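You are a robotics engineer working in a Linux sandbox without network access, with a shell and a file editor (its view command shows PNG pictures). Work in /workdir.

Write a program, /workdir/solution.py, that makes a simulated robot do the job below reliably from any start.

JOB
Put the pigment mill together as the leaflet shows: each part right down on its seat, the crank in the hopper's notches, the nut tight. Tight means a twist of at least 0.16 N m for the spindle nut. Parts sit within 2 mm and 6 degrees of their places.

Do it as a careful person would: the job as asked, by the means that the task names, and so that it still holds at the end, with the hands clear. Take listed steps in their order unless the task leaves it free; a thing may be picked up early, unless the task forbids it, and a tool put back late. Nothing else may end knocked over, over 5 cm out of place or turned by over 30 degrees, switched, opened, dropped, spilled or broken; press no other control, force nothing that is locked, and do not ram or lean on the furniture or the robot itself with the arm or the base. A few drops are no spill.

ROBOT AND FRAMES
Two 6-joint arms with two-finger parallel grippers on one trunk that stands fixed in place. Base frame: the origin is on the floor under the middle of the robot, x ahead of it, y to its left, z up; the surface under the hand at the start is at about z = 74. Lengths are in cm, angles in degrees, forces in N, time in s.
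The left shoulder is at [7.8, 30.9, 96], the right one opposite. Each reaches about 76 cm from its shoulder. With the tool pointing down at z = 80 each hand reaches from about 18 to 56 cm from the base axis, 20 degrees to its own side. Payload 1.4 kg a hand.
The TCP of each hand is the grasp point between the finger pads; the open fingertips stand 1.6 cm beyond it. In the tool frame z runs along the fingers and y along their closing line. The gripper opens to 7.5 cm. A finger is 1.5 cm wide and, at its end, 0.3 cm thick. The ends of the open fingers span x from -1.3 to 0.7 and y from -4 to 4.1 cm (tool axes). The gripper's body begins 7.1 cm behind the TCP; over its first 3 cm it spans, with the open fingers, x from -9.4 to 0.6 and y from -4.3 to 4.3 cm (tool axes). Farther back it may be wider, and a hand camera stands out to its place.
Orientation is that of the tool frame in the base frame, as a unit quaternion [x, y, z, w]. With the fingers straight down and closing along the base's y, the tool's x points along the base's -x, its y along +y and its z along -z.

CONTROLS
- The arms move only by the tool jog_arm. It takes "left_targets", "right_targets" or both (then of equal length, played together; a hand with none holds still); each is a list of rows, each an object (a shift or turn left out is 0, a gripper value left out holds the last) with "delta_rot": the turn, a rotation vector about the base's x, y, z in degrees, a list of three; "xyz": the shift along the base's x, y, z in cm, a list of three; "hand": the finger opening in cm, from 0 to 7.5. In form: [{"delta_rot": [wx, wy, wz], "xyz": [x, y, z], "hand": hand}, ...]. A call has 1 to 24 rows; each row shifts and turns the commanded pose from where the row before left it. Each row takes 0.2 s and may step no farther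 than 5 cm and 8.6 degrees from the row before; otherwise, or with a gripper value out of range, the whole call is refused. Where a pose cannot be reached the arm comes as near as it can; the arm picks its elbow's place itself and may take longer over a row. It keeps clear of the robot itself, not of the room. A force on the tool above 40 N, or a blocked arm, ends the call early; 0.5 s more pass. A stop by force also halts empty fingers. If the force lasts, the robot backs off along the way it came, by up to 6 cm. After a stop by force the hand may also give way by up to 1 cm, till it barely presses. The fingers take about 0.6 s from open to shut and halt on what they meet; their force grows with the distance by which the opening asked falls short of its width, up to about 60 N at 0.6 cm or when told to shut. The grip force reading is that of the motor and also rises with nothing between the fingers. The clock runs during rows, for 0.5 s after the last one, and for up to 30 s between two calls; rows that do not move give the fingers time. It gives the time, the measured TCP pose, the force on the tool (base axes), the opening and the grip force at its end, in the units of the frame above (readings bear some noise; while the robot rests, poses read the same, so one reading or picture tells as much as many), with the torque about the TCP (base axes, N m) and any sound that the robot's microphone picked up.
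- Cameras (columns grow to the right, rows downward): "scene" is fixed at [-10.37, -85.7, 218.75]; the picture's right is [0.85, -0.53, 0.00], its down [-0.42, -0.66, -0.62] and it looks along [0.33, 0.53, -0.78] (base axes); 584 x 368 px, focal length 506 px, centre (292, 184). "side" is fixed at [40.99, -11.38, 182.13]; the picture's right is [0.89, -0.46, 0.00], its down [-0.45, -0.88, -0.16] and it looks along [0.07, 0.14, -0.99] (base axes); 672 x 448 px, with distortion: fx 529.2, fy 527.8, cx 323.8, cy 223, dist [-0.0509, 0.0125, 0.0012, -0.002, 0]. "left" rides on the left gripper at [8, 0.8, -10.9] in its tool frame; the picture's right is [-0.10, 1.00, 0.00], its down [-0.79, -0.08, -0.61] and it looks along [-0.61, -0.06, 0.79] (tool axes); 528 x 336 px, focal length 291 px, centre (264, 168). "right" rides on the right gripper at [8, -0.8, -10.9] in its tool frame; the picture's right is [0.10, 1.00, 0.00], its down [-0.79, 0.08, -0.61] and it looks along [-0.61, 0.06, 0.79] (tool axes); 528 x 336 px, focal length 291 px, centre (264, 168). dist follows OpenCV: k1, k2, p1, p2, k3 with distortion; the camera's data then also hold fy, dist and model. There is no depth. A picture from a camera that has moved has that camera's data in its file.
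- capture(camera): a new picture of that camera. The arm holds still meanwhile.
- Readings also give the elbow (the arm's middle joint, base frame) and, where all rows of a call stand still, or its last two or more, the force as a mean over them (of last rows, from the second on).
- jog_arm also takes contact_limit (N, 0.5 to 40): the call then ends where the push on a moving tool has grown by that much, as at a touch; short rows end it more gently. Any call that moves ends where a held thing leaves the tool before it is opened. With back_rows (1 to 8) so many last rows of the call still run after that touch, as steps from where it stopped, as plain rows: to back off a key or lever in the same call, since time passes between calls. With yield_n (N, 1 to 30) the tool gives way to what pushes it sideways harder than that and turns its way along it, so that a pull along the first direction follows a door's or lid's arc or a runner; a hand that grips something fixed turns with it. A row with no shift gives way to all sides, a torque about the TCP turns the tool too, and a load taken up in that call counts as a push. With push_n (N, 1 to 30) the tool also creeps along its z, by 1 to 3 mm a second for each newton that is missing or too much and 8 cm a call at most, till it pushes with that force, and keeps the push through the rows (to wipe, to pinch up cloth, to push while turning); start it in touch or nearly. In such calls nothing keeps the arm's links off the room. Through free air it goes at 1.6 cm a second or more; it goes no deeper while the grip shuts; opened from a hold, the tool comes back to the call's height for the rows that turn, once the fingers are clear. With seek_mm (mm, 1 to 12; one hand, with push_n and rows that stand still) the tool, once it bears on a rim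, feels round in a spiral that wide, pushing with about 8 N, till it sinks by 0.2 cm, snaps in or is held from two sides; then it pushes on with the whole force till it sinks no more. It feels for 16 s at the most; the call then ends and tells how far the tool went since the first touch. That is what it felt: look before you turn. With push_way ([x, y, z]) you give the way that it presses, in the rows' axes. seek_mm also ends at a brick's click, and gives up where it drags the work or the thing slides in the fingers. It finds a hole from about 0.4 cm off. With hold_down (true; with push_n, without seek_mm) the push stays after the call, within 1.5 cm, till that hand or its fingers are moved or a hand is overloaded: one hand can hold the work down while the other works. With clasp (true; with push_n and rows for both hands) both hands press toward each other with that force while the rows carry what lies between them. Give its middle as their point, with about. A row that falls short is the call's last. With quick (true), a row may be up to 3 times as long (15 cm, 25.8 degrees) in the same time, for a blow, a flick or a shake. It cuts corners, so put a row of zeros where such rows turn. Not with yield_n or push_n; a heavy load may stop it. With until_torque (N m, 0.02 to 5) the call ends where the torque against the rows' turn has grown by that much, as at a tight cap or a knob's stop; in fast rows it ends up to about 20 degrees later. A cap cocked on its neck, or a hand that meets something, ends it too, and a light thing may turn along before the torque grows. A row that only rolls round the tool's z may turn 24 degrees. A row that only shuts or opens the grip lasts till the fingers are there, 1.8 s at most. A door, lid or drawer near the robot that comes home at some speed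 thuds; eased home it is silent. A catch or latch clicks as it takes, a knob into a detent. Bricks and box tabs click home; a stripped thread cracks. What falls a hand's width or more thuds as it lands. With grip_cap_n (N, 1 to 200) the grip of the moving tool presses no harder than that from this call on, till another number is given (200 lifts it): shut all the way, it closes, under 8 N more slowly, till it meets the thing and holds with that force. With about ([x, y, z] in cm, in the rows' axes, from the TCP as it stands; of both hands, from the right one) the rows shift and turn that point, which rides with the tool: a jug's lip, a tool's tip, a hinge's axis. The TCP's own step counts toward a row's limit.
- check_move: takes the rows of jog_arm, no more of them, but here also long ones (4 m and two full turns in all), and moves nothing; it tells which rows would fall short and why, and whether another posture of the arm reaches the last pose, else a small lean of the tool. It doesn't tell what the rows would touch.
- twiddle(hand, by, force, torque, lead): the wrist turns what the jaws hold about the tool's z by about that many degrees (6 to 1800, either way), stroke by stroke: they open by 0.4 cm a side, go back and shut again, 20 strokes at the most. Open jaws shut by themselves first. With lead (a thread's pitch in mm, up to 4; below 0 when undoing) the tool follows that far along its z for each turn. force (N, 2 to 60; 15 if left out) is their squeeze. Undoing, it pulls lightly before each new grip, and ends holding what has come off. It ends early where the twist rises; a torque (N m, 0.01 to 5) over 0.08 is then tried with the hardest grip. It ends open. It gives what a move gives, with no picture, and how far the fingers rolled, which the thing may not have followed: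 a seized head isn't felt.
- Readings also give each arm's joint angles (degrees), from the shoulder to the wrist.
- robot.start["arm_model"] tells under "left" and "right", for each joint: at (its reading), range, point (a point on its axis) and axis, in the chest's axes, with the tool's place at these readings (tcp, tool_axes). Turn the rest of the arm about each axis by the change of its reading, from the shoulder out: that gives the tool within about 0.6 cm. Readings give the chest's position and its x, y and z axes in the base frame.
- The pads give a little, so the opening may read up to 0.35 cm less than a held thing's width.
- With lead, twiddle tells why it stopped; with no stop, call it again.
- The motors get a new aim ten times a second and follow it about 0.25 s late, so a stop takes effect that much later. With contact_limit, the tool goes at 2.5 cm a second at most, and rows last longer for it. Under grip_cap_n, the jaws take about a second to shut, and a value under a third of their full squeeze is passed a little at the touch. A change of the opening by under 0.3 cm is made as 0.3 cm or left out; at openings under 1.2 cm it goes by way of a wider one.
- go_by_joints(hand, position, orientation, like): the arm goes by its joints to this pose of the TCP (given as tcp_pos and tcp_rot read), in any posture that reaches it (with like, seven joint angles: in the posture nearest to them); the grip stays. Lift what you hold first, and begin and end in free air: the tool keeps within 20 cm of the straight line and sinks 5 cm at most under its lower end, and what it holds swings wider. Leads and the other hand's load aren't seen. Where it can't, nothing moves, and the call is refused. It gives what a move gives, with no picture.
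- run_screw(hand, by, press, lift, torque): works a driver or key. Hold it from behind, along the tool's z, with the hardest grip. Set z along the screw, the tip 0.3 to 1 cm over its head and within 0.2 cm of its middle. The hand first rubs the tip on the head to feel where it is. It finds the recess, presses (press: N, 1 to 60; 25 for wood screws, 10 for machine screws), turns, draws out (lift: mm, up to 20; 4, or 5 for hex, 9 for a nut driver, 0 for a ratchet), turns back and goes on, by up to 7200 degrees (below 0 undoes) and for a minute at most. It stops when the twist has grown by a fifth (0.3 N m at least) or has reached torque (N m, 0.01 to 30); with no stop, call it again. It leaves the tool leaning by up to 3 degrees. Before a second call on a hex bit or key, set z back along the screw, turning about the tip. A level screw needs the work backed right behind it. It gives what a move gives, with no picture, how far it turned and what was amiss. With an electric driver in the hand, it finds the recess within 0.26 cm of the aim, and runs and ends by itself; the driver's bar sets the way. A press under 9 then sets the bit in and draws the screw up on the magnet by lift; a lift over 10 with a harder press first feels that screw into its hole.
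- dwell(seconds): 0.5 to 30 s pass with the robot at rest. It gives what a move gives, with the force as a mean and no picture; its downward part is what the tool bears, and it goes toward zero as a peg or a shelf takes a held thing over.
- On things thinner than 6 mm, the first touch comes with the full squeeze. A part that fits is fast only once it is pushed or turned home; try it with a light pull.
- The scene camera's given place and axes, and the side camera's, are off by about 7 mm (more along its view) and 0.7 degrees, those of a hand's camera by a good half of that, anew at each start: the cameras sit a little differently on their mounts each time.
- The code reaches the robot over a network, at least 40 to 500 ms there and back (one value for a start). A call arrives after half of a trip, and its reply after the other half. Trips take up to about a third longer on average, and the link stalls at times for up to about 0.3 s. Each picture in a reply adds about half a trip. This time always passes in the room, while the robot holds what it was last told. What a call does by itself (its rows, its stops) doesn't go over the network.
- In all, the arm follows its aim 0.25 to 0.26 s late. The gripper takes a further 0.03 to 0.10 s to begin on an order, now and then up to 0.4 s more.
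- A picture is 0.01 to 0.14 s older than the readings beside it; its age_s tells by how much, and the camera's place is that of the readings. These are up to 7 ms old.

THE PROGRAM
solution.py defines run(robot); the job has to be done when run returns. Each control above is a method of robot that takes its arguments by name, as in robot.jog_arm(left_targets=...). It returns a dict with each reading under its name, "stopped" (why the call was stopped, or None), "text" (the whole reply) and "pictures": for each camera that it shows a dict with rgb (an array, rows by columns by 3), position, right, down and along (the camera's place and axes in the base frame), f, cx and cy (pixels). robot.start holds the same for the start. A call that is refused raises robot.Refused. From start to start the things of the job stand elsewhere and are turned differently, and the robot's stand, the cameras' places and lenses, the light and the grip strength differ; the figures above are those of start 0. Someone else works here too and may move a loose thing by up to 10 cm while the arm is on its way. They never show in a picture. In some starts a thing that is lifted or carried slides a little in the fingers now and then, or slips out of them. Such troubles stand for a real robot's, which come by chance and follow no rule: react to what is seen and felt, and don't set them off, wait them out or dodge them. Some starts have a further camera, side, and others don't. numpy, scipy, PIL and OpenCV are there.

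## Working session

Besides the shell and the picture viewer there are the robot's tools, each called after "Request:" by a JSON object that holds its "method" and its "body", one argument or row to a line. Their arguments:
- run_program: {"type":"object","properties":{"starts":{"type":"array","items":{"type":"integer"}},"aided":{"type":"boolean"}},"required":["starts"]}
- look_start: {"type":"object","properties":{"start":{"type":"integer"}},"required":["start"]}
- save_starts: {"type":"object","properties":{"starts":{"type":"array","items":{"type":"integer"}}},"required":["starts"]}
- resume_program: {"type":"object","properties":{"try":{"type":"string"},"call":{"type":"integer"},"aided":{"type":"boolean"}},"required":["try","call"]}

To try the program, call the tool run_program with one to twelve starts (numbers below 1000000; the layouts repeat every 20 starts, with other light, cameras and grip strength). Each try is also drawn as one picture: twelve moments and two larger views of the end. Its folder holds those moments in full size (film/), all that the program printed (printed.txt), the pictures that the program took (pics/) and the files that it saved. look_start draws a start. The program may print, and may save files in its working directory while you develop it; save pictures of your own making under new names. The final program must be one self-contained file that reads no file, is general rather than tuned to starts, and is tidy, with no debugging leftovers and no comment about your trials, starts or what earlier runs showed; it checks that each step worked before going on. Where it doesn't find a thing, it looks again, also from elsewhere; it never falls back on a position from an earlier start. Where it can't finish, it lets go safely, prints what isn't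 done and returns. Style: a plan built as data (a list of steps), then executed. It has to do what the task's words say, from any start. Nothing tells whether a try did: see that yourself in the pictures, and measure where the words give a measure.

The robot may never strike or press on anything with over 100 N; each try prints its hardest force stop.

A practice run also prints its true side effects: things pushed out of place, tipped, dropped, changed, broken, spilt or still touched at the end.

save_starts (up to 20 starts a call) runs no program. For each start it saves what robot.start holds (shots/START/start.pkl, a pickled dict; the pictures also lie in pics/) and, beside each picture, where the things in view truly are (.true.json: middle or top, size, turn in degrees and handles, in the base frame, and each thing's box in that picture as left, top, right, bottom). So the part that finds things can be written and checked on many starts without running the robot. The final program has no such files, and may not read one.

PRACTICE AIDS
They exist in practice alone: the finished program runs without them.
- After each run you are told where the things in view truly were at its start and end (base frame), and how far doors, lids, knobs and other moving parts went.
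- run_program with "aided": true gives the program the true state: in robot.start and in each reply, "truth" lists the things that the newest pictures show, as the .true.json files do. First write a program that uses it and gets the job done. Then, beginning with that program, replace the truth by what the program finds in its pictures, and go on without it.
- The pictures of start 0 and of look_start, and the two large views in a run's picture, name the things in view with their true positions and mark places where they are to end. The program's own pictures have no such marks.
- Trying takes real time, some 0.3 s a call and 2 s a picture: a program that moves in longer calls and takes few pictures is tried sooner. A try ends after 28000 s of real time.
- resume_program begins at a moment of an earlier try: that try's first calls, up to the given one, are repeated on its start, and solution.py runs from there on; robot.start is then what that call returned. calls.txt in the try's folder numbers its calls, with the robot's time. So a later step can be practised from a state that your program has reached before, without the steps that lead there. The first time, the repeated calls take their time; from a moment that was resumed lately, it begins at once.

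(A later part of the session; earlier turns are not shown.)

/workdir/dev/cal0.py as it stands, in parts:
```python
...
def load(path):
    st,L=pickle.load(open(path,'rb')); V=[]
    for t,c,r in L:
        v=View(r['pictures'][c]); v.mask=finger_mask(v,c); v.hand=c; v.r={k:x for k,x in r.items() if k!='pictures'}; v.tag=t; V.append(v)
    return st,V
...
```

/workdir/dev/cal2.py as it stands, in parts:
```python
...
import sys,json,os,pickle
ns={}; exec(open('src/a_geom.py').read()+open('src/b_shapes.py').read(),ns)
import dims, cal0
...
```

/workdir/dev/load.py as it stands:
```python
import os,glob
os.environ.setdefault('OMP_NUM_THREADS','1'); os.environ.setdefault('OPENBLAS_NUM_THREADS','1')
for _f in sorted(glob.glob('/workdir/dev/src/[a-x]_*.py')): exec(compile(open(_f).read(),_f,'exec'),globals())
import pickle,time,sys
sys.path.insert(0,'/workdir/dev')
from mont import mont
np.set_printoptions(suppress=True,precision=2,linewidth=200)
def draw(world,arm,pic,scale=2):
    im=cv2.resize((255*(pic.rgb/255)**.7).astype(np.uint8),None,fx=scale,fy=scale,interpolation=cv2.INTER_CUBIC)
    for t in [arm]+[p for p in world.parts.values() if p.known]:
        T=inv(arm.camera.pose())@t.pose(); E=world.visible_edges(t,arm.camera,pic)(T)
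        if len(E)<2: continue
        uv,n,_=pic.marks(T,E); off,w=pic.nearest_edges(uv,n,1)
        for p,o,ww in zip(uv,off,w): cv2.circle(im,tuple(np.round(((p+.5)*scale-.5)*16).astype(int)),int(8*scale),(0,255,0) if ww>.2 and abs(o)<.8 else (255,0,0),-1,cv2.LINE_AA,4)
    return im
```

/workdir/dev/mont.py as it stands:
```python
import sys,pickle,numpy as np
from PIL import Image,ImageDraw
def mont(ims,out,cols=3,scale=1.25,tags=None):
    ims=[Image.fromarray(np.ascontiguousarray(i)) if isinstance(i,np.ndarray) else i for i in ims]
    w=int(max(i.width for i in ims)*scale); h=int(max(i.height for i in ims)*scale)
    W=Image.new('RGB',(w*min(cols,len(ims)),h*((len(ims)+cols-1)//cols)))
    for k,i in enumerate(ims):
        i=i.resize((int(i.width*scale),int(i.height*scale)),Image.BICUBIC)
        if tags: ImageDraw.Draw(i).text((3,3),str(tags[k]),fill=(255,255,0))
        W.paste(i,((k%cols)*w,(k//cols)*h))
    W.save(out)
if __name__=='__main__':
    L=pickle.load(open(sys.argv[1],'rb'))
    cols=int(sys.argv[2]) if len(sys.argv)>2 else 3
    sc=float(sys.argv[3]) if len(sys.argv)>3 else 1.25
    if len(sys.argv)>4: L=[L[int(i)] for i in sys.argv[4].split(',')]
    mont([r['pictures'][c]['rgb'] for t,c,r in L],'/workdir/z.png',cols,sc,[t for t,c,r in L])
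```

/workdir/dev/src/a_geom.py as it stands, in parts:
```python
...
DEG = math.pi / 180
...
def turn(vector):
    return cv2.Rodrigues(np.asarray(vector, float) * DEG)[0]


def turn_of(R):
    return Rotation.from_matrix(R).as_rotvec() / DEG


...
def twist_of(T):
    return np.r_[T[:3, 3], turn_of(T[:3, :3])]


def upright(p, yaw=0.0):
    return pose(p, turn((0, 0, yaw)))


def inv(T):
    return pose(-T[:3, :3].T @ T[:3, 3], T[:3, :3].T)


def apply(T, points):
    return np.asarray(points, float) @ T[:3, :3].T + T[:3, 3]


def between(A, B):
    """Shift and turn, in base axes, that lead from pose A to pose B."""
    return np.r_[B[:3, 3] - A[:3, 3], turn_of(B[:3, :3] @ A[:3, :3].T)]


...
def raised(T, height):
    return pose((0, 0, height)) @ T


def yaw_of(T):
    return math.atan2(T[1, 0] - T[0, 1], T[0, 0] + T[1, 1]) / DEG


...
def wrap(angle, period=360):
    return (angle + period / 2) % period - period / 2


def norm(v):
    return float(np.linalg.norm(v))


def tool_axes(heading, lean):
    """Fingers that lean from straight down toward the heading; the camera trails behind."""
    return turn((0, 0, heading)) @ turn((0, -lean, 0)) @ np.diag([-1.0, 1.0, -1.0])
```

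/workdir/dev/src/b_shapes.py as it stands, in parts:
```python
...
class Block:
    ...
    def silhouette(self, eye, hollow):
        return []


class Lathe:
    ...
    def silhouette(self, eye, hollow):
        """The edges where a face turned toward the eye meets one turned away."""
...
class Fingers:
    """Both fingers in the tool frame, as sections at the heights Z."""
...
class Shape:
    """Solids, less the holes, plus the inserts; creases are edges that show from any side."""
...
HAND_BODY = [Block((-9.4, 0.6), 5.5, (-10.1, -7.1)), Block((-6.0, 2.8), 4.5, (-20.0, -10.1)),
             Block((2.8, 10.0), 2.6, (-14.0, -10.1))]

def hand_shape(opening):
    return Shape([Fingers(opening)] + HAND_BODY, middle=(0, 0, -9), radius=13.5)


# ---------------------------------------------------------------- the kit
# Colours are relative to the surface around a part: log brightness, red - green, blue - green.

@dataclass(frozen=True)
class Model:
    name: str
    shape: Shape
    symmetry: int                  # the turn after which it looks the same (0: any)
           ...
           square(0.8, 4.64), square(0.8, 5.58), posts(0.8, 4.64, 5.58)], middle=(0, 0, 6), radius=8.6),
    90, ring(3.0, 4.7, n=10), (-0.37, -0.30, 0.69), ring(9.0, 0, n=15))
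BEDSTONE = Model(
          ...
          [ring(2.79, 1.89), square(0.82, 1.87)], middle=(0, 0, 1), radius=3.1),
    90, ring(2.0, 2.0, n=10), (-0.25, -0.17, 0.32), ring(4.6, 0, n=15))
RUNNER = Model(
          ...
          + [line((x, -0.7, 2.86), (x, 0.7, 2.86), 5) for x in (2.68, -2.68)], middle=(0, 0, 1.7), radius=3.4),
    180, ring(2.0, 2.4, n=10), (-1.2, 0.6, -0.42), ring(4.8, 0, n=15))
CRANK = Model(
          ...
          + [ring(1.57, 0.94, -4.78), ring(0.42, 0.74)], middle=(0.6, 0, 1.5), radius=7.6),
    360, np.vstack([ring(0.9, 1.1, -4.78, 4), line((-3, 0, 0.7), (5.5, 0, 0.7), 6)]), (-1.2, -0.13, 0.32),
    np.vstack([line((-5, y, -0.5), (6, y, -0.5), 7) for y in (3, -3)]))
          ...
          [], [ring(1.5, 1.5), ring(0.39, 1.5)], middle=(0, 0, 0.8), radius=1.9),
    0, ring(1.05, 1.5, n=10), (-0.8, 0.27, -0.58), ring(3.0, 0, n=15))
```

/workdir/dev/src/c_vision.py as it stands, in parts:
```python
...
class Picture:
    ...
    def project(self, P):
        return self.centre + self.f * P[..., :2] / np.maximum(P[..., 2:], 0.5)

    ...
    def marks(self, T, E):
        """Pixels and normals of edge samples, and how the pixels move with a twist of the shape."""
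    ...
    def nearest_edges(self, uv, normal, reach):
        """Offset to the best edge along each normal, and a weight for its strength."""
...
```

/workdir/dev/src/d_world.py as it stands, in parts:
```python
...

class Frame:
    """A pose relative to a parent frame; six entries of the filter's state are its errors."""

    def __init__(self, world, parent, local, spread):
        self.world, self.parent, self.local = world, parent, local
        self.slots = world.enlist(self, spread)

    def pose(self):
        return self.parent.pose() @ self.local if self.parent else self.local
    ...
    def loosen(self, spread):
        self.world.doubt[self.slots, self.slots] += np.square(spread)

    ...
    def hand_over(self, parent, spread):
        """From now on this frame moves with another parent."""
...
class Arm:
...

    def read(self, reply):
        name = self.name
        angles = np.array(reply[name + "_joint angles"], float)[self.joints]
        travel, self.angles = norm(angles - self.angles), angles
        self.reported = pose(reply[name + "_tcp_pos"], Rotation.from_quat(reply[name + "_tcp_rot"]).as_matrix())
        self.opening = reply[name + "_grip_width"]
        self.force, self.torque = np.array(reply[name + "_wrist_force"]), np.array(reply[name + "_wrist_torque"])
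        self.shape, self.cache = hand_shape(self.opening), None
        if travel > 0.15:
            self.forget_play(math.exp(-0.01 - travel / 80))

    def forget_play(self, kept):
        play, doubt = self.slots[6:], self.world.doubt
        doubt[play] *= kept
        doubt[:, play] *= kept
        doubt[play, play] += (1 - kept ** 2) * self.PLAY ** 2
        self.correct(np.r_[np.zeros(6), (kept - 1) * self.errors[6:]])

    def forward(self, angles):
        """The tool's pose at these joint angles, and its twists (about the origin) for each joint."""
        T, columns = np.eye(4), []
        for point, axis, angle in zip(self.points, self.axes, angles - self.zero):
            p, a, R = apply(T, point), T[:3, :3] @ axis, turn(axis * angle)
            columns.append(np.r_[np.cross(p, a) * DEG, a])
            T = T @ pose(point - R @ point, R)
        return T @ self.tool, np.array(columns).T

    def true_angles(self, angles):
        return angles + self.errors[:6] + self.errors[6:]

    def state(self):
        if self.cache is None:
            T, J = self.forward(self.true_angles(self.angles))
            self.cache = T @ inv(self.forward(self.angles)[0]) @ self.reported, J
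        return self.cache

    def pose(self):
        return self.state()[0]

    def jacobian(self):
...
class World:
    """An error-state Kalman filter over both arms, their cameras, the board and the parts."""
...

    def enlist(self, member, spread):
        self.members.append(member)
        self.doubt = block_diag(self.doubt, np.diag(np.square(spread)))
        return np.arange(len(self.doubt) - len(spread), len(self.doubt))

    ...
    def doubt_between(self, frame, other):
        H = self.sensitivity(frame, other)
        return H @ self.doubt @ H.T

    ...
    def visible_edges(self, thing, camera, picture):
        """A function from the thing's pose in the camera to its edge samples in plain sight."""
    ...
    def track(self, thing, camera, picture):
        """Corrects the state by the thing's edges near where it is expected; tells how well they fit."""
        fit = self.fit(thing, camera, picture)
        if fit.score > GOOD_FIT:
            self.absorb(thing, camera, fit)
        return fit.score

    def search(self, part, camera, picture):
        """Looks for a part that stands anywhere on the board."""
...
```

```bash
cd /workdir/dev; python3 - <<'EOF'
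s=open('src/d_world.py').read()
s=s.replace('''    def true_angles(self, angles):
        return angles + self.errors[:6] + self.errors[6:]

    def state(self):
        if self.cache is None:
            T, J = self.forward(self.true_angles(self.angles))
            self.cache = T @ inv(self.forward(self.angles)[0]) @ self.reported, J
        return self.cache

    def pose(self):
        return self.state()[0]
''','''    def solve(self, target, margin=3.0):
        """Joint readings at which the tool truly has the target pose; None if out of reach."""
        target, errors = target @ inv(self.state()[2]), self.errors[:6] + self.errors[6:]
        limits = self.range + (margin, -margin)
        limits[2, 0] += 3 * margin
        angles, scale = self.angles, np.array([1, 1, 1, 0.3, 0.3, 0.3])
        for _ in range(25):
            T, J = self.forward(angles + errors)
            miss, J = between(T, target) * scale, at_point(J, T[:3, 3]) * scale[:, None]
            if norm(miss) < 0.003:
                return angles
            step = np.linalg.solve(J.T @ J + 1e-4 * np.eye(6), J.T @ miss)
            angles = np.clip(angles + step * min(1, 25 / np.abs(step).max()), *limits.T)
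        return None

    def state(self):
        if self.cache is None:
            T, J = self.forward(self.angles + self.errors[:6] + self.errors[6:])
            rounding = inv(self.forward(self.angles)[0]) @ self.reported
            self.cache = T @ rounding, J, rounding
        return self.cache

    def pose(self):
        return self.state()[0]
''')
s=s.replace('''class Frame:''','''def at_point(twists, point):
    """Twists about the base's origin (columns) as shifts of a point and turns."""
    return np.vstack([twists[:3] + np.cross(twists[3:] * DEG, point, axis=0), twists[3:]])


class Frame:''')
s=s.replace('''        T, columns = np.eye(4), []
        for point, axis, angle in zip(self.points, self.axes, angles - self.zero):
            p, a, R = apply(T, point), T[:3, :3] @ axis, turn(axis * angle)
            columns.append(np.r_[np.cross(p, a) * DEG, a])
            T = T @ pose(point - R @ point, R)
        return T @ self.tool, np.array(columns).T
''','''        T, points, axes = np.eye(4), [], []
        for point, axis, angle in zip(self.points, self.axes, angles - self.zero):
            points.append(apply(T, point))
            axes.append(T[:3, :3] @ axis)
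            R = turn(axis * angle)
            T = T @ pose(point - R @ point, R)
        return T @ self.tool, np.c_[np.cross(points, axes) * DEG, axes].T
''')
s=s.replace('''    def enlist(self''','''    def read(self, reply):
        for arm in self.arms:
            arm.read(reply)

    def enlist(self''')
open('src/d_world.py','w').write(s)
s=open('src/b_shapes.py').read()
s=s.replace('''def hand_shape(opening):
    return Shape([Fingers(opening)] + HAND_BODY, middle=(0, 0, -9), radius=13.5)
''','''def hand_shape(opening):
    return Shape([Fingers(opening)] + HAND_BODY, middle=(0, 0, -9), radius=13.5)


def hand_points(opening):
    """Points all over a hand, for clearance checks."""
    fingers = np.vstack(Fingers(opening).silhouette(None, False))[:, :3]
    blocks = [np.mgrid[b.xs[0]:b.xs[1]:9j, -b.half_y:b.half_y:9j, b.zs[0]:b.zs[1]:5j].reshape(3, -1).T
              for b in HAND_BODY]
    return np.vstack([fingers] + blocks)
''')
s=s.replace("(-1.2, 0.6, -0.42)","(-1.05, 0.6, -0.4)").replace("(-1.2, -0.13, 0.32)","(-0.85, -0.13, 0.32)").replace("(-0.37, -0.30, 0.69)","(-0.3, -0.29, 0.64)").replace("(-0.8, 0.27, -0.58)","(-0.9, 0.24, -0.54)").replace("(-0.25, -0.17, 0.32)","(-0.2, -0.16, 0.31)")
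open('src/b_shapes.py','w').write(s)
EOF
cat > src/e_motion.py <<'EOF'

# ---------------------------------------------------------------- moving

class Trouble(Exception):
    """A step did not work out."""


class Hand:
    """Moves one arm. Its joints trail their commands, so it closes in on a pose in several moves."""
    FRICTION = np.array([0.1, 0.26, 0.26, 0.6, 0.55, 0.55])     # how far each joint trails
    OPEN = 7.5

    def __init__(self, robot, world, arm):
        self.robot, self.world, self.arm, self.name = robot, world, arm, arm.name
        self.side = 1 if arm.name == "left" else -1
        self.lead = np.zeros(6)

    def pose(self):
        return self.arm.pose()

    def bearing(self, point):
        """The heading from the shoulder to a point."""
        x, y = (point - self.arm.points[0])[:2]
        return math.atan2(y, x) / DEG

    def jog(self, rows, **options):
        """Plays the rows; tells why they were stopped, if they were."""
        for first in range(0, len(rows), 24):
            reply = self.robot.jog_arm(**{self.name + "_targets": rows[first:first + 24]}, **options)
            self.world.read(reply)
            if reply["stopped"]:
                return reply["stopped"]
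        return None

    def shift(self, step, pace=2.5, **options):
        count = max(1, math.ceil(norm(step[:3]) / pace), math.ceil(norm(step[3:]) / min(7, 3 * pace)))
        part = [float(x) / count for x in step]
        return self.jog([{"xyz": part[:3], "delta_rot": part[3:]}] * count, **options)

    def grip(self, opening, force=200):
        return self.jog([{"hand": float(opening)}, {}, {}], grip_cap_n=force)

    def step_to(self, target, pace=2.5):
        """One straight move to the target, with each joint's friction added in the way that it ends up turning."""
        arm = self.arm
        goal = arm.solve(target, margin=0.5)
        if goal is None:
            raise Trouble(f"the {self.name} hand cannot reach {target[:3, 3].round(1)}")
        last_way = np.linalg.lstsq(at_point(arm.forward(goal)[1], target[:3, 3]), between(self.pose(), target),
                                   rcond=None)[0]
        lead = self.lead + np.clip(np.abs(last_way) / 0.1, 0, 1) ** 2 * (np.sign(last_way) * self.FRICTION - self.lead)
        stopped = self.shift(between(arm.forward(arm.angles + self.lead)[0], arm.forward(goal + lead)[0]), pace)
        self.lead = np.clip(lead + goal - arm.angles, -self.FRICTION, self.FRICTION)
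        return stopped

    def move(self, target, tolerance=1.5, point=(0, 0, 0), pace=2.5, tries=8):
        """Brings the tool to the target, till a point of it (tool frame) is within the tolerance."""
        for _ in range(tries):
            miss = between(self.pose() @ pose(point), target @ pose(point))
            if norm(miss[:3]) < tolerance and norm(miss[3:]) < 0.5 + 3 * tolerance:
                return True
            stopped = self.step_to(target, pace)
            if stopped:
                raise Trouble(f"the {self.name} hand was stopped: {stopped}")
        return False

    def picture(self):
        return Picture(self.robot.capture(camera=self.name)["pictures"][self.name])

EOF
cat > src/y_debug.py <<'EOF'

# ================================================================ development hooks
import pickle, time
np.set_printoptions(suppress=True, precision=2, linewidth=220)
DBG = dict(n=0, calls=0, truth=None, t=0.0)


def draw(world, arm, pic, scale=2):
    im = cv2.resize((255 * (pic.rgb / 255) ** .7).astype(np.uint8), None, fx=scale, fy=scale, interpolation=cv2.INTER_CUBIC)
    for t in [arm] + [p for p in world.parts.values() if p.known]:
        T = inv(arm.camera.pose()) @ t.pose()
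        E = world.visible_edges(t, arm.camera, pic)(T)
        if len(E) < 2:
            continue
        uv, n, _ = pic.marks(T, E)
        off, w = pic.nearest_edges(uv, n, 1)
        for p, o, ww in zip(uv, off, w):
            cv2.circle(im, tuple(int(x) for x in np.round(((p + .5) * scale - .5) * 16)), int(7 * scale), (0, 255, 0) if ww > .2 and abs(o) < .8 else (255, 0, 0), -1, cv2.LINE_AA, 4)
    return im


class Spy:
    def __init__(self, robot):
        self.robot, self.start, self.Refused = robot, robot.start, robot.Refused

    def __getattr__(self, name):
        f = getattr(self.robot, name)

        def call(**kw):
            r = f(**kw)
            DBG['calls'] += 1
            DBG['t'] = r.get('time_s', DBG['t'])
            DBG['last'] = r
            if name == 'capture':
                DBG['truth'] = r.get('truth')
            if r.get('stopped'):
                print('   STOPPED', r['stopped'])
            for l in r['text'].splitlines():
                if 'sound' in l.lower() or 'heard' in l.lower():
                    print('   SOUND', l)
            return r
        return call


def say(*a):
    print(f"[{DBG['calls']:4d} {DBG['t']:6.1f}]", *a)


def truth_of(name):
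    for t in DBG['truth'] or []:
        if t['name'] == name:
            return f"TRUE {t['centre']} yaw {t['yaw']} tilt {t['tilt']} foot {t['foot_top_z'][0]}"
    return ''


def snap(world, arm, pic, tag):
    cv2.imwrite(f"v{DBG['n']:03d}_{arm.name[0]}_{tag}.jpg", draw(world, arm, pic)[..., ::-1], [1, 88])
    DBG['n'] += 1
EOF
cat > src/z_exp.py <<'EOF'

TIP = np.array([0.45, 0, 1.5])


def run(robot):
    robot = Spy(robot)
    W = World(robot.start)
    L, R = [Hand(robot, W, a) for a in W.arms]
    for a in W.arms:
        W.track(a, a.camera, Picture(robot.start['pictures'][a.name]))
    P = W.parts
    mill = P['mill base']

    def look(h, tag, search=False):
        pic = h.picture()
        out = []
        for p in P.values():
            if p.known:
                s = W.track(p, h.arm.camera, pic)
                if s: out.append(f'{p.name[:4]} {s:.2f}')
            elif search:
                out.append(f'{p.name[:4]} S{W.search(p, h.arm.camera, pic):d}')
        say(DBG['n'], h.name, tag, ' '.join(out))
        snap(W, h.arm, pic, tag)

    for h in (L, R):
        h.move(pose((42, h.side * 14, 100), tool_axes(-h.side * 25, 10))); look(h, 'o', True)
        h.move(pose((42, h.side * 24, 96), tool_axes(0, 15))); look(h, 'o', True)

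    def grasp_pose(part, point, heading, lean=40):
        Rm = tool_axes(heading, lean)
        return pose(apply(part.pose(), point) - Rm @ TIP, Rm)

    def rel(part):
        T = inv(mill.pose()) @ part.pose()
        return f'rel {T[:3,3]} yaw {yaw_of(T):.1f} tilt {turn_of(T[:3,:3] @ turn((0,0,-yaw_of(T))))[:2]} sd {np.sqrt(np.diag(W.doubt_between(part, mill)))} ' + truth_of(part.name)

    def fit_part(h, w, part, point, seat, pick, yaw, period, force, opening):
        axis = mill.pose()[:3, 3]
        hd = -w.side * 60
        w.move(pose(axis + (0, 0, 17) - turn((0, 0, hd)) @ (12, 0, 0), tool_axes(hd, 40))); look(w, 'watch')
        G = lambda: grasp_pose(part, point, pick)
        T = G(); T[2, 3] = axis[2] + 18
        h.move(T)
        h.move(raised(G(), 5.5), 0.5); look(h, 'above')
        h.move(raised(G(), 2.5), 0.2); look(h, 'near')
        h.move(G(), 0.1, TIP, pace=1); look(h, 'at')
        h.move(G(), 0.1, TIP, pace=1)
        say('grasp miss', between(h.pose(), G()))
        part.hand_over(h.arm, (0.2, 0.2, 0.1, 2, 2, 2))
        h.grip(0, force); say('width', h.arm.opening, 'F', h.arm.force)
        look(h, 'held'); say(part.name, 'in hand', twist_of(part.local), truth_of(part.name))
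        h.move(raised(h.pose(), 3), pace=1); part.loosen((0.1, 0.1, 0.1, 2, 2, 1)); look(h, 'lifted'); say(part.name, 'in hand', twist_of(part.local), truth_of(part.name))
        h.move(raised(h.pose(), axis[2] + 16 - part.pose()[2, 3]))
        yaw = yaw_of(inv(mill.pose()) @ part.pose()) + wrap(yaw - yaw_of(inv(mill.pose()) @ part.pose()), period)
        goal = lambda z: mill.pose() @ upright((0, 0, z), yaw) @ inv(part.local)
        hole = lambda: part.local[:3, 3]
        h.move(goal(16), 0.5)
        part.loosen((0.05, 0.05, 0.05, 1, 1, 1))
        def both(tag):
            look(h, tag); look(w, tag); say(rel(part), 'F', h.arm.force)
        both('over')
        for z in (15, 14.5):
            for i in range(6):
                ok = h.move(goal(z), 0.06, hole(), tries=1)
                say('  miss', between(goal(z) @ part.local, part.pose()), h.lead)
                if ok: break
            both('aim')
        for z in (14.2, 13.9, 13.6, 13.2):
            h.step_to(goal(z)); say('  miss', between(goal(z) @ part.local, part.pose()), h.arm.force)
        both('in')
        height = lambda: (inv(mill.pose()) @ part.pose())[2, 3]
        z = height()
        while z > seat + 1.35:
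            dz = min(2.5, z - seat - 1.3); z -= dz
            h.shift(np.array([0, 0, -dz, 0, 0, 0.]), pace=0.5); say('  down', z, height(), h.arm.force)
            part.loosen((0.03, 0.03, 0.03, .5, .5, .5)); both('down')
        if z > seat + 0.9:
            h.move(goal(z), 0.06, hole(), tries=2); both('boss')
        while z > seat - 0.7:
            z -= 0.35
            h.shift(np.array([0, 0, -0.35, 0, 0, 0.]), pace=0.5); say('  down', z, height(), h.arm.force)
        part.loosen((0.03, 0.03, 0.03, .5, .5, .5)); h.arm.forget_play(0.5); both('seat')
        part.hand_over(mill, (0.05, 0.05, 0.2, 1, 1, 1))
        h.shift(np.array([0, 0, 0.5, 0, 0, 0.]))
        h.grip(opening)
        h.move(h.pose() @ pose((0, 0, -6)), pace=1); h.grip(7.5)
        both('done')
        T = h.pose().copy(); T[2, 3] = axis[2] + 18; T[:2, 3] += (-4, h.side * 5); h.move(T)
        pickle.dump((W, L.lead, R.lead), open('state_' + part.name[:4] + '.pkl', 'wb')) if False else None

    fit_part(L, R, P['bedstone'], (0, 0, 0.4), 4.64, -10, 0, 90, 50, 6.6)
    fit_part(R, L, P['runner stone'], (0, 0, 0.4), 6.64, -5, 90, 90, 50, 7)
    fit_part(L, R, P['copper hopper'], (0, 0, 0.8), 8.85, 20, 90 - yaw_of(mill.pose()) + wrap(yaw_of(mill.pose()), 90), 180, 25, 7)
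    fit_part(R, L, P['crank'], (6.52, 0, 1.3), 11.7, 10, 0, 90, 60, 4)
EOF
cat > mk.sh <<'EOF'
#!/bin/bash
# usage: mk.sh files...  -> solution.py
cd /workdir/dev/src; cat "$@" > /workdir/solution.py; cd /workdir; python3 -m py_compile solution.py && wc -l solution.py
EOF
chmod +x mk.sh; sed -i "s/\[a-x\]_/[a-w]_/" load.py; sed -i "s/5.5), 0.5); look(h, 'above')/5.5), 0.5); look(h, 'above')/; s/6.64, -5, 90, 90/6.64, -5, 0, 90/" src/z_exp.py; ./mk.sh a_geom.py b_shapes.py c_vision.py d_world.py e_motion.py y_debug.py z_exp.py
```

```text
935 solution.py
```

```bash
cd /workdir/dev; sed -i "s/6.64, -5, 0, 90/6.64, 48, 0, 90/" src/z_exp.py; ./mk.sh a_geom.py b_shapes.py c_vision.py d_world.py e_motion.py y_debug.py z_exp.py
```

```text
935 solution.py
```

Request:
{"method": "run_program", "body": {
  "starts": [0],
  "aided": true
}}

```text
start 0: the program crashed; ended at 100 s after 103 calls; force stops 0; side effects: none; picture: runs/008_start0/film.png
truly, at the start (base frame, cm): bedstone middle [52.0, 15.0, 76.3], turned -70.0 degrees; runner stone middle [52.0, -18.5, 76.8], turned -55.0 degrees; copper hopper middle [52.8, 25.5, 77.0], turned -30.0 degrees; crank middle [59.8, -29.0, 78.1], turned -90.0 degrees; spindle nut middle [51.4, -29.0, 76.0], turned -90.0 degrees; mill base middle [54.4, -2.0, 82.3], turned -90.0 degrees; kit board middle [57.8, -2.0, 75.0], turned -90.0 degrees
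truly, at the end (base frame, cm): bedstone middle [54.4, -2.0, 80.9], turned -93.0 degrees; runner stone middle [52.6, -18.3, 76.8], turned -63.0 degrees; copper hopper middle [52.8, 25.5, 77.0], turned -30.0 degrees; crank middle [59.8, -29.0, 78.1], turned -90.0 degrees; spindle nut middle [51.4, -29.0, 76.0], turned -90.0 degrees; mill base middle [54.4, -2.0, 82.3], turned -90.0 degrees; kit board middle [57.8, -2.0, 75.0], turned -90.0 degrees; leaflet middle [81.6, 8.8, 87.3], turned -89.0 degrees
00000000001 4.4955027853151535 [-0.2  0.4  7.2]
[  75   73.4]   down 3.840000000000001 4.396904689558525 [-2.4  1.1 10.6]
[  76   73.4] 26 left seat mill 0.59 beds 0.41 runn 0.73 cran 0.69 spin 0.53
[  77   73.4] 27 right seat mill 0.59 beds 0.65
[  77   73.4] rel [-0.02 -0.01  4.6 ] yaw -89.2 tilt [-0.09  0.27] sd [0.02 0.03 0.02 0.3  0.29 1.97] TRUE [54.4, -2.0, 80.9] yaw -93.0 tilt 0 foot 79.9 F [-2.4  1.1 10.6]
[  82   79.5] 28 left done mill 0.66 beds 0.70 runn 0.73 cran 0.67 spin 0.59
[  83   79.5] 29 right done mill 0.66 beds 0.73
[  83   79.5] rel [-0.   -0.01  4.61] yaw -89.2 tilt [-0.17  0.17] sd [0.02 0.02 0.02 0.29 0.29 1.84] TRUE [54.4, -2.0, 80.9] yaw -93.0 tilt 0 foot 79.9 F [ 4.9 -3.1 -0.5]
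[  86   82.9] 30 left watch mill 0.67 beds 0.72 runn 0.65 cran 0.54 spin 0.45
[  89   86.2] 31 right above mill 0.72 beds 0.52 runn 0.77 cran 0.69
[  91   87.5] 32 right near mill 0.69 beds 0.35 runn 0.68 cran 0.68
[  97   92.1] 33 right at mill 0.69 beds 0.31 runn 0.65 cran 0.63 spin 0.48
[  98   93.3] grasp miss [ 0.05 -0.05 -0.02 -0.04 -0.41 -0.08]
[  99   95.1] width 5.43 F [-2.5 -1.3 -0.5]
[ 100   95.1] 34 right held mill 0.65 runn 0.61 cran 0.61 spin 0.38
[ 100   95.1] runner stone in hand [   0.64   -0.      1.86   14.54 -139.58   -5.38] TRUE [52.0, -18.5, 76.8] yaw -55.0 tilt 0 foot 75.3
[ 102   96.8] 35 right lifted mill 0.64 runn 0.62 cran 0.71
[ 102   96.8] runner stone in hand [   0.65   -0.01    1.85   14.15 -139.71   -5.52] TRUE [51.6, -18.5, 79.3] yaw -55.0 tilt 1 foot 77.7
   STOPPED stopped in row 5 (right hand): the held thing left the tool; the commanded pose is now the measured one
Traceback (most recent call last):
  File "solution.py", line 933, in run
    fit_part(R, L, P['runner stone'], (0, 0, 0.4), 6.64, 48, 0, 90, 50, 7)
    ~~~~~~~~^^^^^^^^^^^^^^^^^^^^^^^^^^^^^^^^^^^^^^^^^^^^^^^^^^^^^^^^^^^^^^
  File "solution.py", line 894, in fit_part
    h.move(raised(h.pose(), axis[2] + 16 - part.pose()[2, 3]))
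    ~~~~~~^^^^^^^^^^^^^^^^^^^^^^^^^^^^^^^^^^^^^^^^^^^^^^^^^^^^
  File "solution.py", line 777, in move
    raise Trouble(f"the {self.name} hand was stopped: {stopped}")
<run_path>.Trouble: the right hand was stopped: stopped in row 5 (right hand): the held thing left the tool; the commanded pose is now the measured one
```

```bash
cd /workdir/runs/008_start0; cut -c1-230 printed.txt | head -80; ls . film | head -70
```

```text
[   2    3.6] 0 left o mill S1 beds S1 runn S1 copp S0 cran S0 spin S0
[   4   10.8] 1 left o mill 0.63 beds 0.77 copp S0 cran S0 spin S0
[   6   15.8] 2 right o mill 0.62 beds 0.81 runn 0.70 copp S0 cran S1 spin S0
[   8   20.2] 3 right o mill 0.67 runn 0.69 copp S0 cran 0.77 spin S1
[  10   23.3] 4 right watch mill 0.69 beds 0.77
[  13   26.7] 5 left above mill 0.62 beds 0.65
[  17   29.8] 6 left near mill 0.64 beds 0.62
[  26   36.9] 7 left at mill 0.56 beds 0.65
[  26   36.9] grasp miss [-0.03  0.08  0.04 -0.03 -0.01  0.11]
[  27   38.9] width 5.46 F [-1.2  0.6  0.9]
[  28   38.9] 8 left held mill 0.58 beds 0.60
[  28   38.9] bedstone in hand [   0.83    0.01    1.7   -39.45 -134.98   14.32] TRUE [52.0, 15.0, 76.3] yaw -70.0 tilt 0 foot 75.3
[  30   40.7] 9 left lifted mill 0.60 beds 0.53
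[  30   40.7] bedstone in hand [   0.75    0.01    1.78  -39.31 -135.27   14.49] TRUE [51.6, 15.1, 78.9] yaw -70.0 tilt 1 foot 77.8
[  33   44.7] 10 left over mill 0.67 beds 0.68 runn 0.70 cran 0.65 spin 0.70
[  34   44.7] 11 right over mill 0.66 beds 0.58
[  34   44.7] rel [ 0.03  0.37 16.  ] yaw -90.5 tilt [0.13 0.1 ] sd [0.04 0.04 0.03 0.27 0.25 2.69] TRUE [54.0, -1.9, 92.2] yaw -96.0 tilt 0 foot 91.2 F [-4.1  2.8 -1.6]
[  35   46.3]   miss [-0.51  0.32 -0.26  0.77  1.16 -0.45] [ 0.06  0.12  0.26 -0.6   0.55  0.55]
[  36   47.0]   miss [-0.04  0.   -0.18  0.25 -0.17  0.04] [ 0.02  0.26 -0.26 -0.15  0.33  0.55]
[  37   47.8]   miss [ 0.13 -0.11 -0.03 -0.38 -0.21  0.35] [-0.1   0.11 -0.26  0.6  -0.55  0.11]
[  38   48.6]   miss [ 0.09 -0.05  0.06 -0.34 -0.04 -0.05] [-0.01 -0.03 -0.2   0.6  -0.32 -0.55]
[  39   49.4]   miss [-0.11 -0.01 -0.17  0.27  0.19 -0.1 ] [-0.1  -0.08 -0.04  0.56  0.45 -0.51]
[  40   50.4]   miss [-0.08 -0.07 -0.04  0.08  0.08 -0.04] [-0.1  -0.26 -0.08 -0.6  -0.53  0.02]
[  41   50.4] 12 left aim mill 0.73 beds 0.67 runn 0.72 cran 0.68 spin 0.70
[  42   50.4] 13 right aim mill 0.61 beds 0.61
[  42   50.4] rel [-0.02 -0.07 14.98] yaw -90.0 tilt [-0.14  0.01] sd [0.03 0.03 0.03 0.21 0.2  2.55] TRUE [54.5, -2.0, 91.3] yaw -95.0 tilt 0 foot 90.3 F [ 0.3  0.3 -1.4]
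[  43   51.9]   miss [-0.03  0.15 -0.17 -0.03  0.29 -0.05] [ 0.1  -0.15  0.08 -0.57 -0.35  0.42]
[  44   52.8]   miss [ 0.12 -0.07  0.15 -0.04 -0.32  0.25] [ 0.1  -0.17 -0.   -0.41  0.34  0.36]
[  45   53.5]   miss [ 0.01  0.09 -0.15  0.07  0.14  0.23] [ 0.08 -0.22  0.12  0.18 -0.55 -0.55]
[  46   54.3]   miss [-0.12  0.08 -0.12  0.04  0.32 -0.31] [ 0.06 -0.26 -0.26  0.09 -0.35 -0.39]
[  47   55.1]   miss [-0.08  0.01 -0.08  0.12  0.07 -0.01] [ 0.1  -0.09 -0.26 -0.6   0.55  0.55]
[  48   55.9]   miss [ 0.06 -0.04  0.08 -0.12 -0.09  0.19] [ 0.05 -0.12 -0.13 -0.55 -0.34  0.35]
[  49   55.9] 14 left aim mill 0.78 beds 0.69 runn 0.75 cran 0.69 spin 0.70
[  50   55.9] 15 right aim mill 0.64 beds 0.72
[  50   55.9] rel [-0.05 -0.05 14.59] yaw -90.1 tilt [-0.07  0.15] sd [0.03 0.03 0.02 0.18 0.17 2.36] TRUE [54.5, -2.0, 90.8] yaw -95.0 tilt 0 foot 89.8 F [-2.   0.5 -2.2]
[  51   57.3]   miss [-0.07  0.17 -0.21  0.1   0.29  0.18] [ 0.5 -0.3  0.5]
[  52   58.1]   miss [-0.02  0.   -0.1   0.16 -0.    0.1 ] [-2.1  1.1  0.4]
[  53   58.8]   miss [-0.01  0.04  0.11  0.08  0.14  0.05] [ 1.2 -0.5  0.7]
[  54   59.6]   miss [-0.15  0.05 -0.35  0.31  0.44 -0.02] [ 1.7 -0.4  0.2]
[  55   59.6] 16 left in mill 0.82 beds 0.66 runn 0.75 cran 0.70 spin 0.67
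[  56   59.6] 17 right in mill 0.63 beds 0.57
[  56   59.6] rel [ 0.07  0.03 12.82] yaw -90.3 tilt [ 0.32 -0.22] sd [0.03 0.03 0.02 0.16 0.16 2.23] TRUE [54.4, -1.9, 89.0] yaw -95.0 tilt 0 foot 88.0 F [ 1.7 -0.4  0.2]
[  57   61.9]   down 10.319929814163217 10.497005847977775 [0.4 1.1 1.4]
[  58   61.9] 18 left down mill 0.69 beds 0.70 runn 0.75 cran 0.69 spin 0.67
[  59   61.9] 19 right down mill 0.62 beds 0.36
[  59   61.9] rel [ 0.07 -0.02 10.55] yaw -90.7 tilt [-0.08  0.08] sd [0.03 0.03 0.02 0.25 0.26 2.13] TRUE [54.5, -2.0, 86.9] yaw -95.0 tilt 0 foot 85.9 F [0.4 1.1 1.4]
[  60   64.0]   down 7.819929814163217 8.035275419209896 [-0.4  0.5  0.7]
[  61   64.0] 20 left down mill 0.60 beds 0.62 runn 0.76 cran 0.70 spin 0.59
[  62   64.0] 21 right down mill 0.61 beds 0.64
[  62   64.0] rel [-0.01 -0.13  8.05] yaw -91.1 tilt [-0.15  0.14] sd [0.02 0.03 0.02 0.27 0.26 2.05] TRUE [54.5, -2.0, 84.3] yaw -95.0 tilt 0 foot 83.3 F [-0.4  0.5  0.7]
[  63   66.0]   down 5.9399999999999995 6.165543069807569 [-0.2  0.1  1.1]
[  64   66.0] 22 left down mill 0.57 beds 0.53 runn 0.74 cran 0.68 spin 0.55
[  65   66.0] 23 right down mill 0.60 beds 0.63
[  65   66.0] rel [0.05 0.01 6.13] yaw -91.3 tilt [-0.05 -0.01] sd [0.02 0.02 0.02 0.28 0.28 2.03] TRUE [54.4, -2.0, 82.5] yaw -95.0 tilt 0 foot 81.4 F [-0.2  0.1  1.1]
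[  68   68.2] 24 left boss mill 0.59 beds 0.51 runn 0.71 cran 0.70 spin 0.56
[  69   68.2] 25 right boss mill 0.56 beds 0.65
[  69   68.2] rel [0.04 0.08 5.58] yaw -89.7 tilt [0.43 0.  ] sd [0.02 0.02 0.02 0.21 0.22 1.96] TRUE [54.3, -1.9, 81.9] yaw -93.0 tilt 0 foot 80.8 F [ 3.1 -2.1 -0.7]
[  70   69.5]   down 5.59 5.5175781453344825 [ 1.2 -0.7 -0.5]
[  71   70.3]   down 5.24 5.374392718291716 [-1.2  1.4  2. ]
[  72   71.1]   down 4.890000000000001 5.007080512923494 [-1.1  1.5  1. ]
[  73   71.8]   down 4.540000000000001 4.6769571091955555 [0.3 0.3 1.6]
[  74   72.6]   down 4.190000000000001 4.4955027853151535 [-0.2  0.4  7.2]
[  75   73.4]   down 3.840000000000001 4.396904689558525 [-2.4  1.1 10.6]
[  76   73.4] 26 left seat mill 0.59 beds 0.41 runn 0.73 cran 0.69 spin 0.53
[  77   73.4] 27 right seat mill 0.59 beds 0.65
[  77   73.4] rel [-0.02 -0.01  4.6 ] yaw -89.2 tilt [-0.09  0.27] sd [0.02 0.03 0.02 0.3  0.29 1.97] TRUE [54.4, -2.0, 80.9] yaw -93.0 tilt 0 foot 79.9 F [-2.4  1.1 10.6]
[  82   79.5] 28 left done mill 0.66 beds 0.70 runn 0.73 cran 0.67 spin 0.59
[  83   79.5] 29 right done mill 0.66 beds 0.73
[  83   79.5] rel [-0.   -0.01  4.61] yaw -89.2 tilt [-0.17  0.17] sd [0.02 0.02 0.02 0.29 0.29 1.84] TRUE [54.4, -2.0, 80.9] yaw -93.0 tilt 0 foot 79.9 F [ 4.9 -3.1 -0.5]
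[  86   82.9] 30 left watch mill 0.67 beds 0.72 runn 0.65 cran 0.54 spin 0.45
[  89   86.2] 31 right above mill 0.72 beds 0.52 runn 0.77 cran 0.69
[  91   87.5] 32 right near mill 0.69 beds 0.35 runn 0.68 cran 0.68
[  97   92.1] 33 right at mill 0.69 beds 0.31 runn 0.65 cran 0.63 spin 0.48
[  98   93.3] grasp miss [ 0.05 -0.05 -0.02 -0.04 -0.41 -0.08]
[  99   95.1] width 5.43 F [-2.5 -1.3 -0.5]
[ 100   95.1] 34 right held mill 0.65 runn 0.61 cran 0.61 spin 0.38
[ 100   95.1] runner stone in hand [   0.64   -0.      1.86   14.54 -139.58   -5.38] TRUE [52.0, -18.5, 76.8] yaw -55.0 tilt 0 foot 75.3
[ 102   96.8] 35 right lifted mill 0.64 runn 0.62 cran 0.71
[ 102   96.8] runner stone in hand [   0.65   -0.01    1.85   14.15 -139.71   -5.52] TRUE [51.6, -18.5, 79.3] yaw -55.0 tilt 1 foot 77.7
   STOPPED stopped in row 5 (right hand): the held thing left the tool; the commanded pose is now the measured one
.:
calls.txt
film
film.png
pics
printed.txt
solution.py
v000_l_o.jpg
v001_l_o.jpg
v002_r_o.jpg
v003_r_o.jpg
v004_r_watch.jpg
v005_l_above.jpg
v006_l_near.jpg
v007_l_at.jpg
v008_l_held.jpg
v009_l_lifted.jpg
v010_l_over.jpg
v011_r_over.jpg
v012_l_aim.jpg
v013_r_aim.jpg
v014_l_aim.jpg
v015_r_aim.jpg
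v016_l_in.jpg
v017_r_in.jpg
v018_l_down.jpg
v019_r_down.jpg
v020_l_down.jpg
v021_r_down.jpg
v022_l_down.jpg
v023_r_down.jpg
v024_l_boss.jpg
v025_r_boss.jpg
v026_l_seat.jpg
v027_r_seat.jpg
v028_l_done.jpg
v029_r_done.jpg
v030_l_watch.jpg
v031_r_above.jpg
v032_r_near.jpg
v033_r_at.jpg
v034_r_held.jpg
v035_r_lifted.jpg

film:
00_0s.png
01_11s.png
02_27s.png
03_32s.png
04_45s.png
05_50s.png
06_62s.png
07_67s.png
08_78s.png
09_85s.png
10_95s.png
11_100s.png
```

```bash
cd /workdir/dev; cat > mv.py <<'EOF'
import sys,glob
from PIL import Image
from mont import mont
d=glob.glob(f'/workdir/runs/{sys.argv[1]}*')[0]; idx=[int(i) for i in sys.argv[2].split(',')]
box=[int(x) for x in sys.argv[5].split(',')] if len(sys.argv)>5 else (0,0,1056,560)
fs=[glob.glob(f'{d}/v{i:03d}_*')[0] for i in idx]
mont([Image.open(f).crop(box) for f in fs],'/workdir/z.png',int(sys.argv[3]) if len(sys.argv)>3 else 2,float(sys.argv[4]) if len(sys.argv)>4 else .8,[f.split('/')[-1] for f in fs])
EOF
python3 mv.py 008 4,8,14,15,22,23,26,27,34 3 .75 150,0,950,560
```

```text
(no output)
```

View /workdir/z.png

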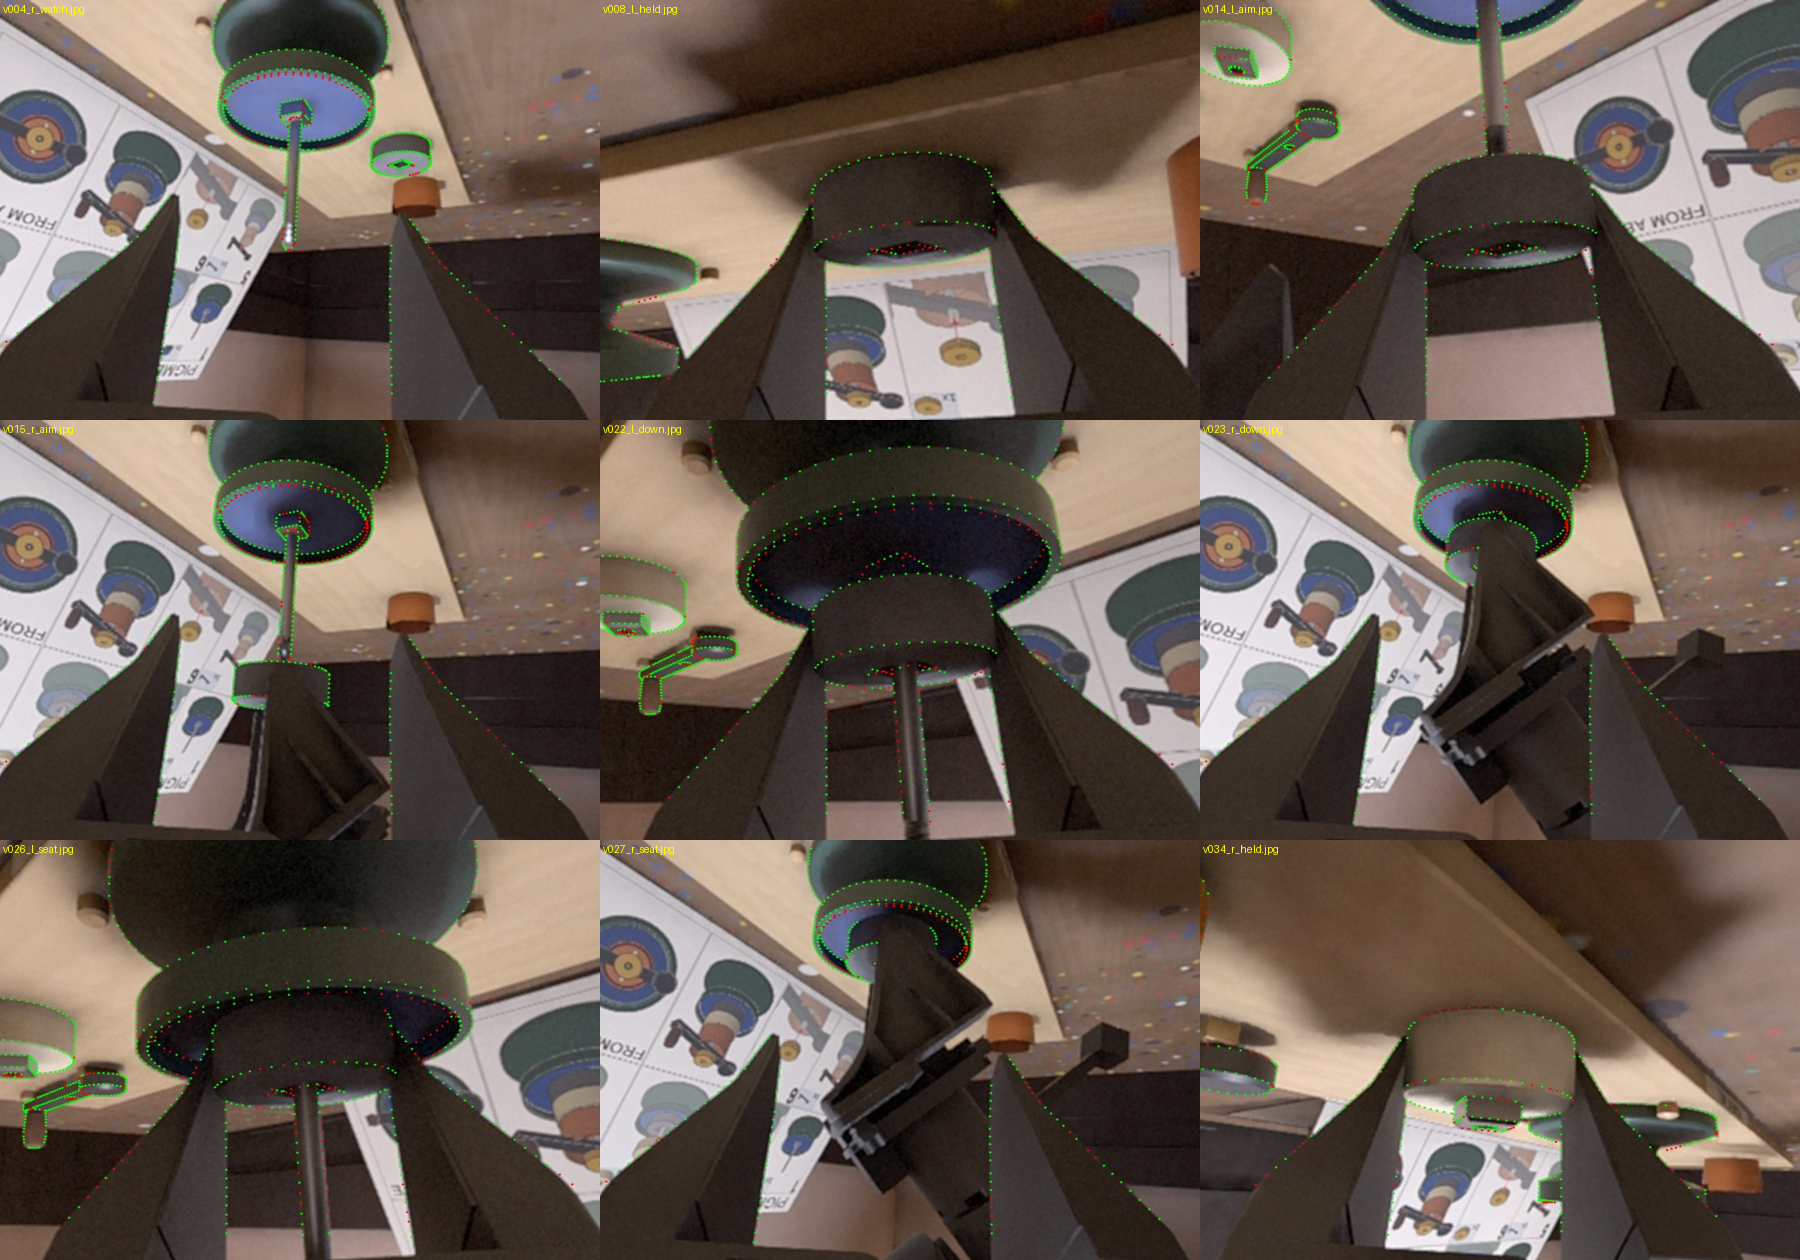

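```bash
cd /workdir/dev; cat > t3.py <<'EOF'
from load import *
ims=[]
for s in (0,1):
    st,L=pickle.load(open(f'../runs/006_start{s}/log.pkl','rb'))
    W=World(st)
    for a in W.arms: W.track(a,a.camera,Picture(st['pictures'][a.name]))
    m=W.parts['mill base']
    for k,(tag,cam,r) in enumerate(L[:30]):
        a=[a for a in W.arms if a.name==cam][0]; a.read(r); pic=Picture(r['pictures'][cam])
        if not m.known: W.search(m,a.camera,pic)
        else: W.track(m,a.camera,pic)
        if m.known:
            f=W.fit(m,a.camera,pic,extra=np.array([0,0,0,0,0,10])); print(tag,round(wrap(yaw_of(a.camera.pose()@f.pose),90),1),round(np.linalg.pinv(f.information)[5,5]**.5,1),end=' | ')
        if tag in('m5','m7') or (tag=='m6' and cam=='right'):
            T=inv(a.camera.pose())@m.pose(); c=pic.project(apply(T,[0,0,5.1])).round().astype(int)
            crop=pic.rgb[c[1]-25:c[1]+25,c[0]-30:c[0]+30]
            im=cv2.resize((255*(crop/255)**.6).astype(np.uint8),None,fx=6,fy=6,interpolation=cv2.INTER_CUBIC)
            E=W.visible_edges(m,a.camera,pic)(T); uv=pic.project(apply(T,E[:,:3]))-(c-(30,25))
            for p in uv: cv2.circle(im,tuple(int(x) for x in np.round(((p+.5)*6-.5)*16)),20,(255,0,0),-1,cv2.LINE_AA,4)
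            ims.append(im)
    print()
mont(ims,'../z.png',5,1)
EOF
python3 t3.py
```

```text
o1 14.9 11236.5 | o2 4.6 4.3 | m1 1.4 2.5 | m2 7.4 7.8 | m3 5.9 0.0 | m4 6.1 115345.3 | m5 1.4 2.5 | m6 1.9 3.4 | m7 1.6 2.3 | m8 1.4 2.4 | m9 0.7 3.1 | r1 0.6 3.2 | r2 2.3 4.3 | r3 3.7 324.8 | r4 1.8 7.2 | n1 3.6 60397.1 | n2 2.6 87.6 | c1 3.6 0.0 | c2 3.6 0.0 | c3 0.4 3.1 | c4 3.6 0.0 | o1 3.5 5319.0 | o2 3.6 4.7 | m1 2.8 2.8 | m2 2.0 25.3 | m3 3.7 0.0 | m4 3.7 30041.6 | m5 1.0 2.1 | m6 1.6 2.5 | m7 1.3 2.2 | 
o1 -3.0 4.6 | o2 -0.0 4.4 | m1 1.0 2.5 | m2 1.0 3.0 | m3 0.5 25040.6 | m4 1.0 14.7 | m5 0.5 2.4 | m6 0.1 3.1 | m7 1.0 2.5 | m8 0.2 2.6 | m9 1.1 3.0 | r1 -0.3 2.3 | r2 3.7 3.8 | r3 -1.7 13.6 | r4 0.1 864.2 | n1 0.0 0.0 | n2 0.0 0.0 | c1 0.0 0.0 | c2 0.0 0.0 | c3 -0.1 3.1 | c4 -0.0 0.0 | o1 -0.2 2774.6 | o2 -0.9 4.6 | m1 -0.1 2.5 | m2 -0.7 148808.5 | m3 -0.9 0.0 | m4 -0.8 0.0 | m5 0.0 1.9 | m6 -0.1 2.5 | m7 -0.7 2.1 | 
```

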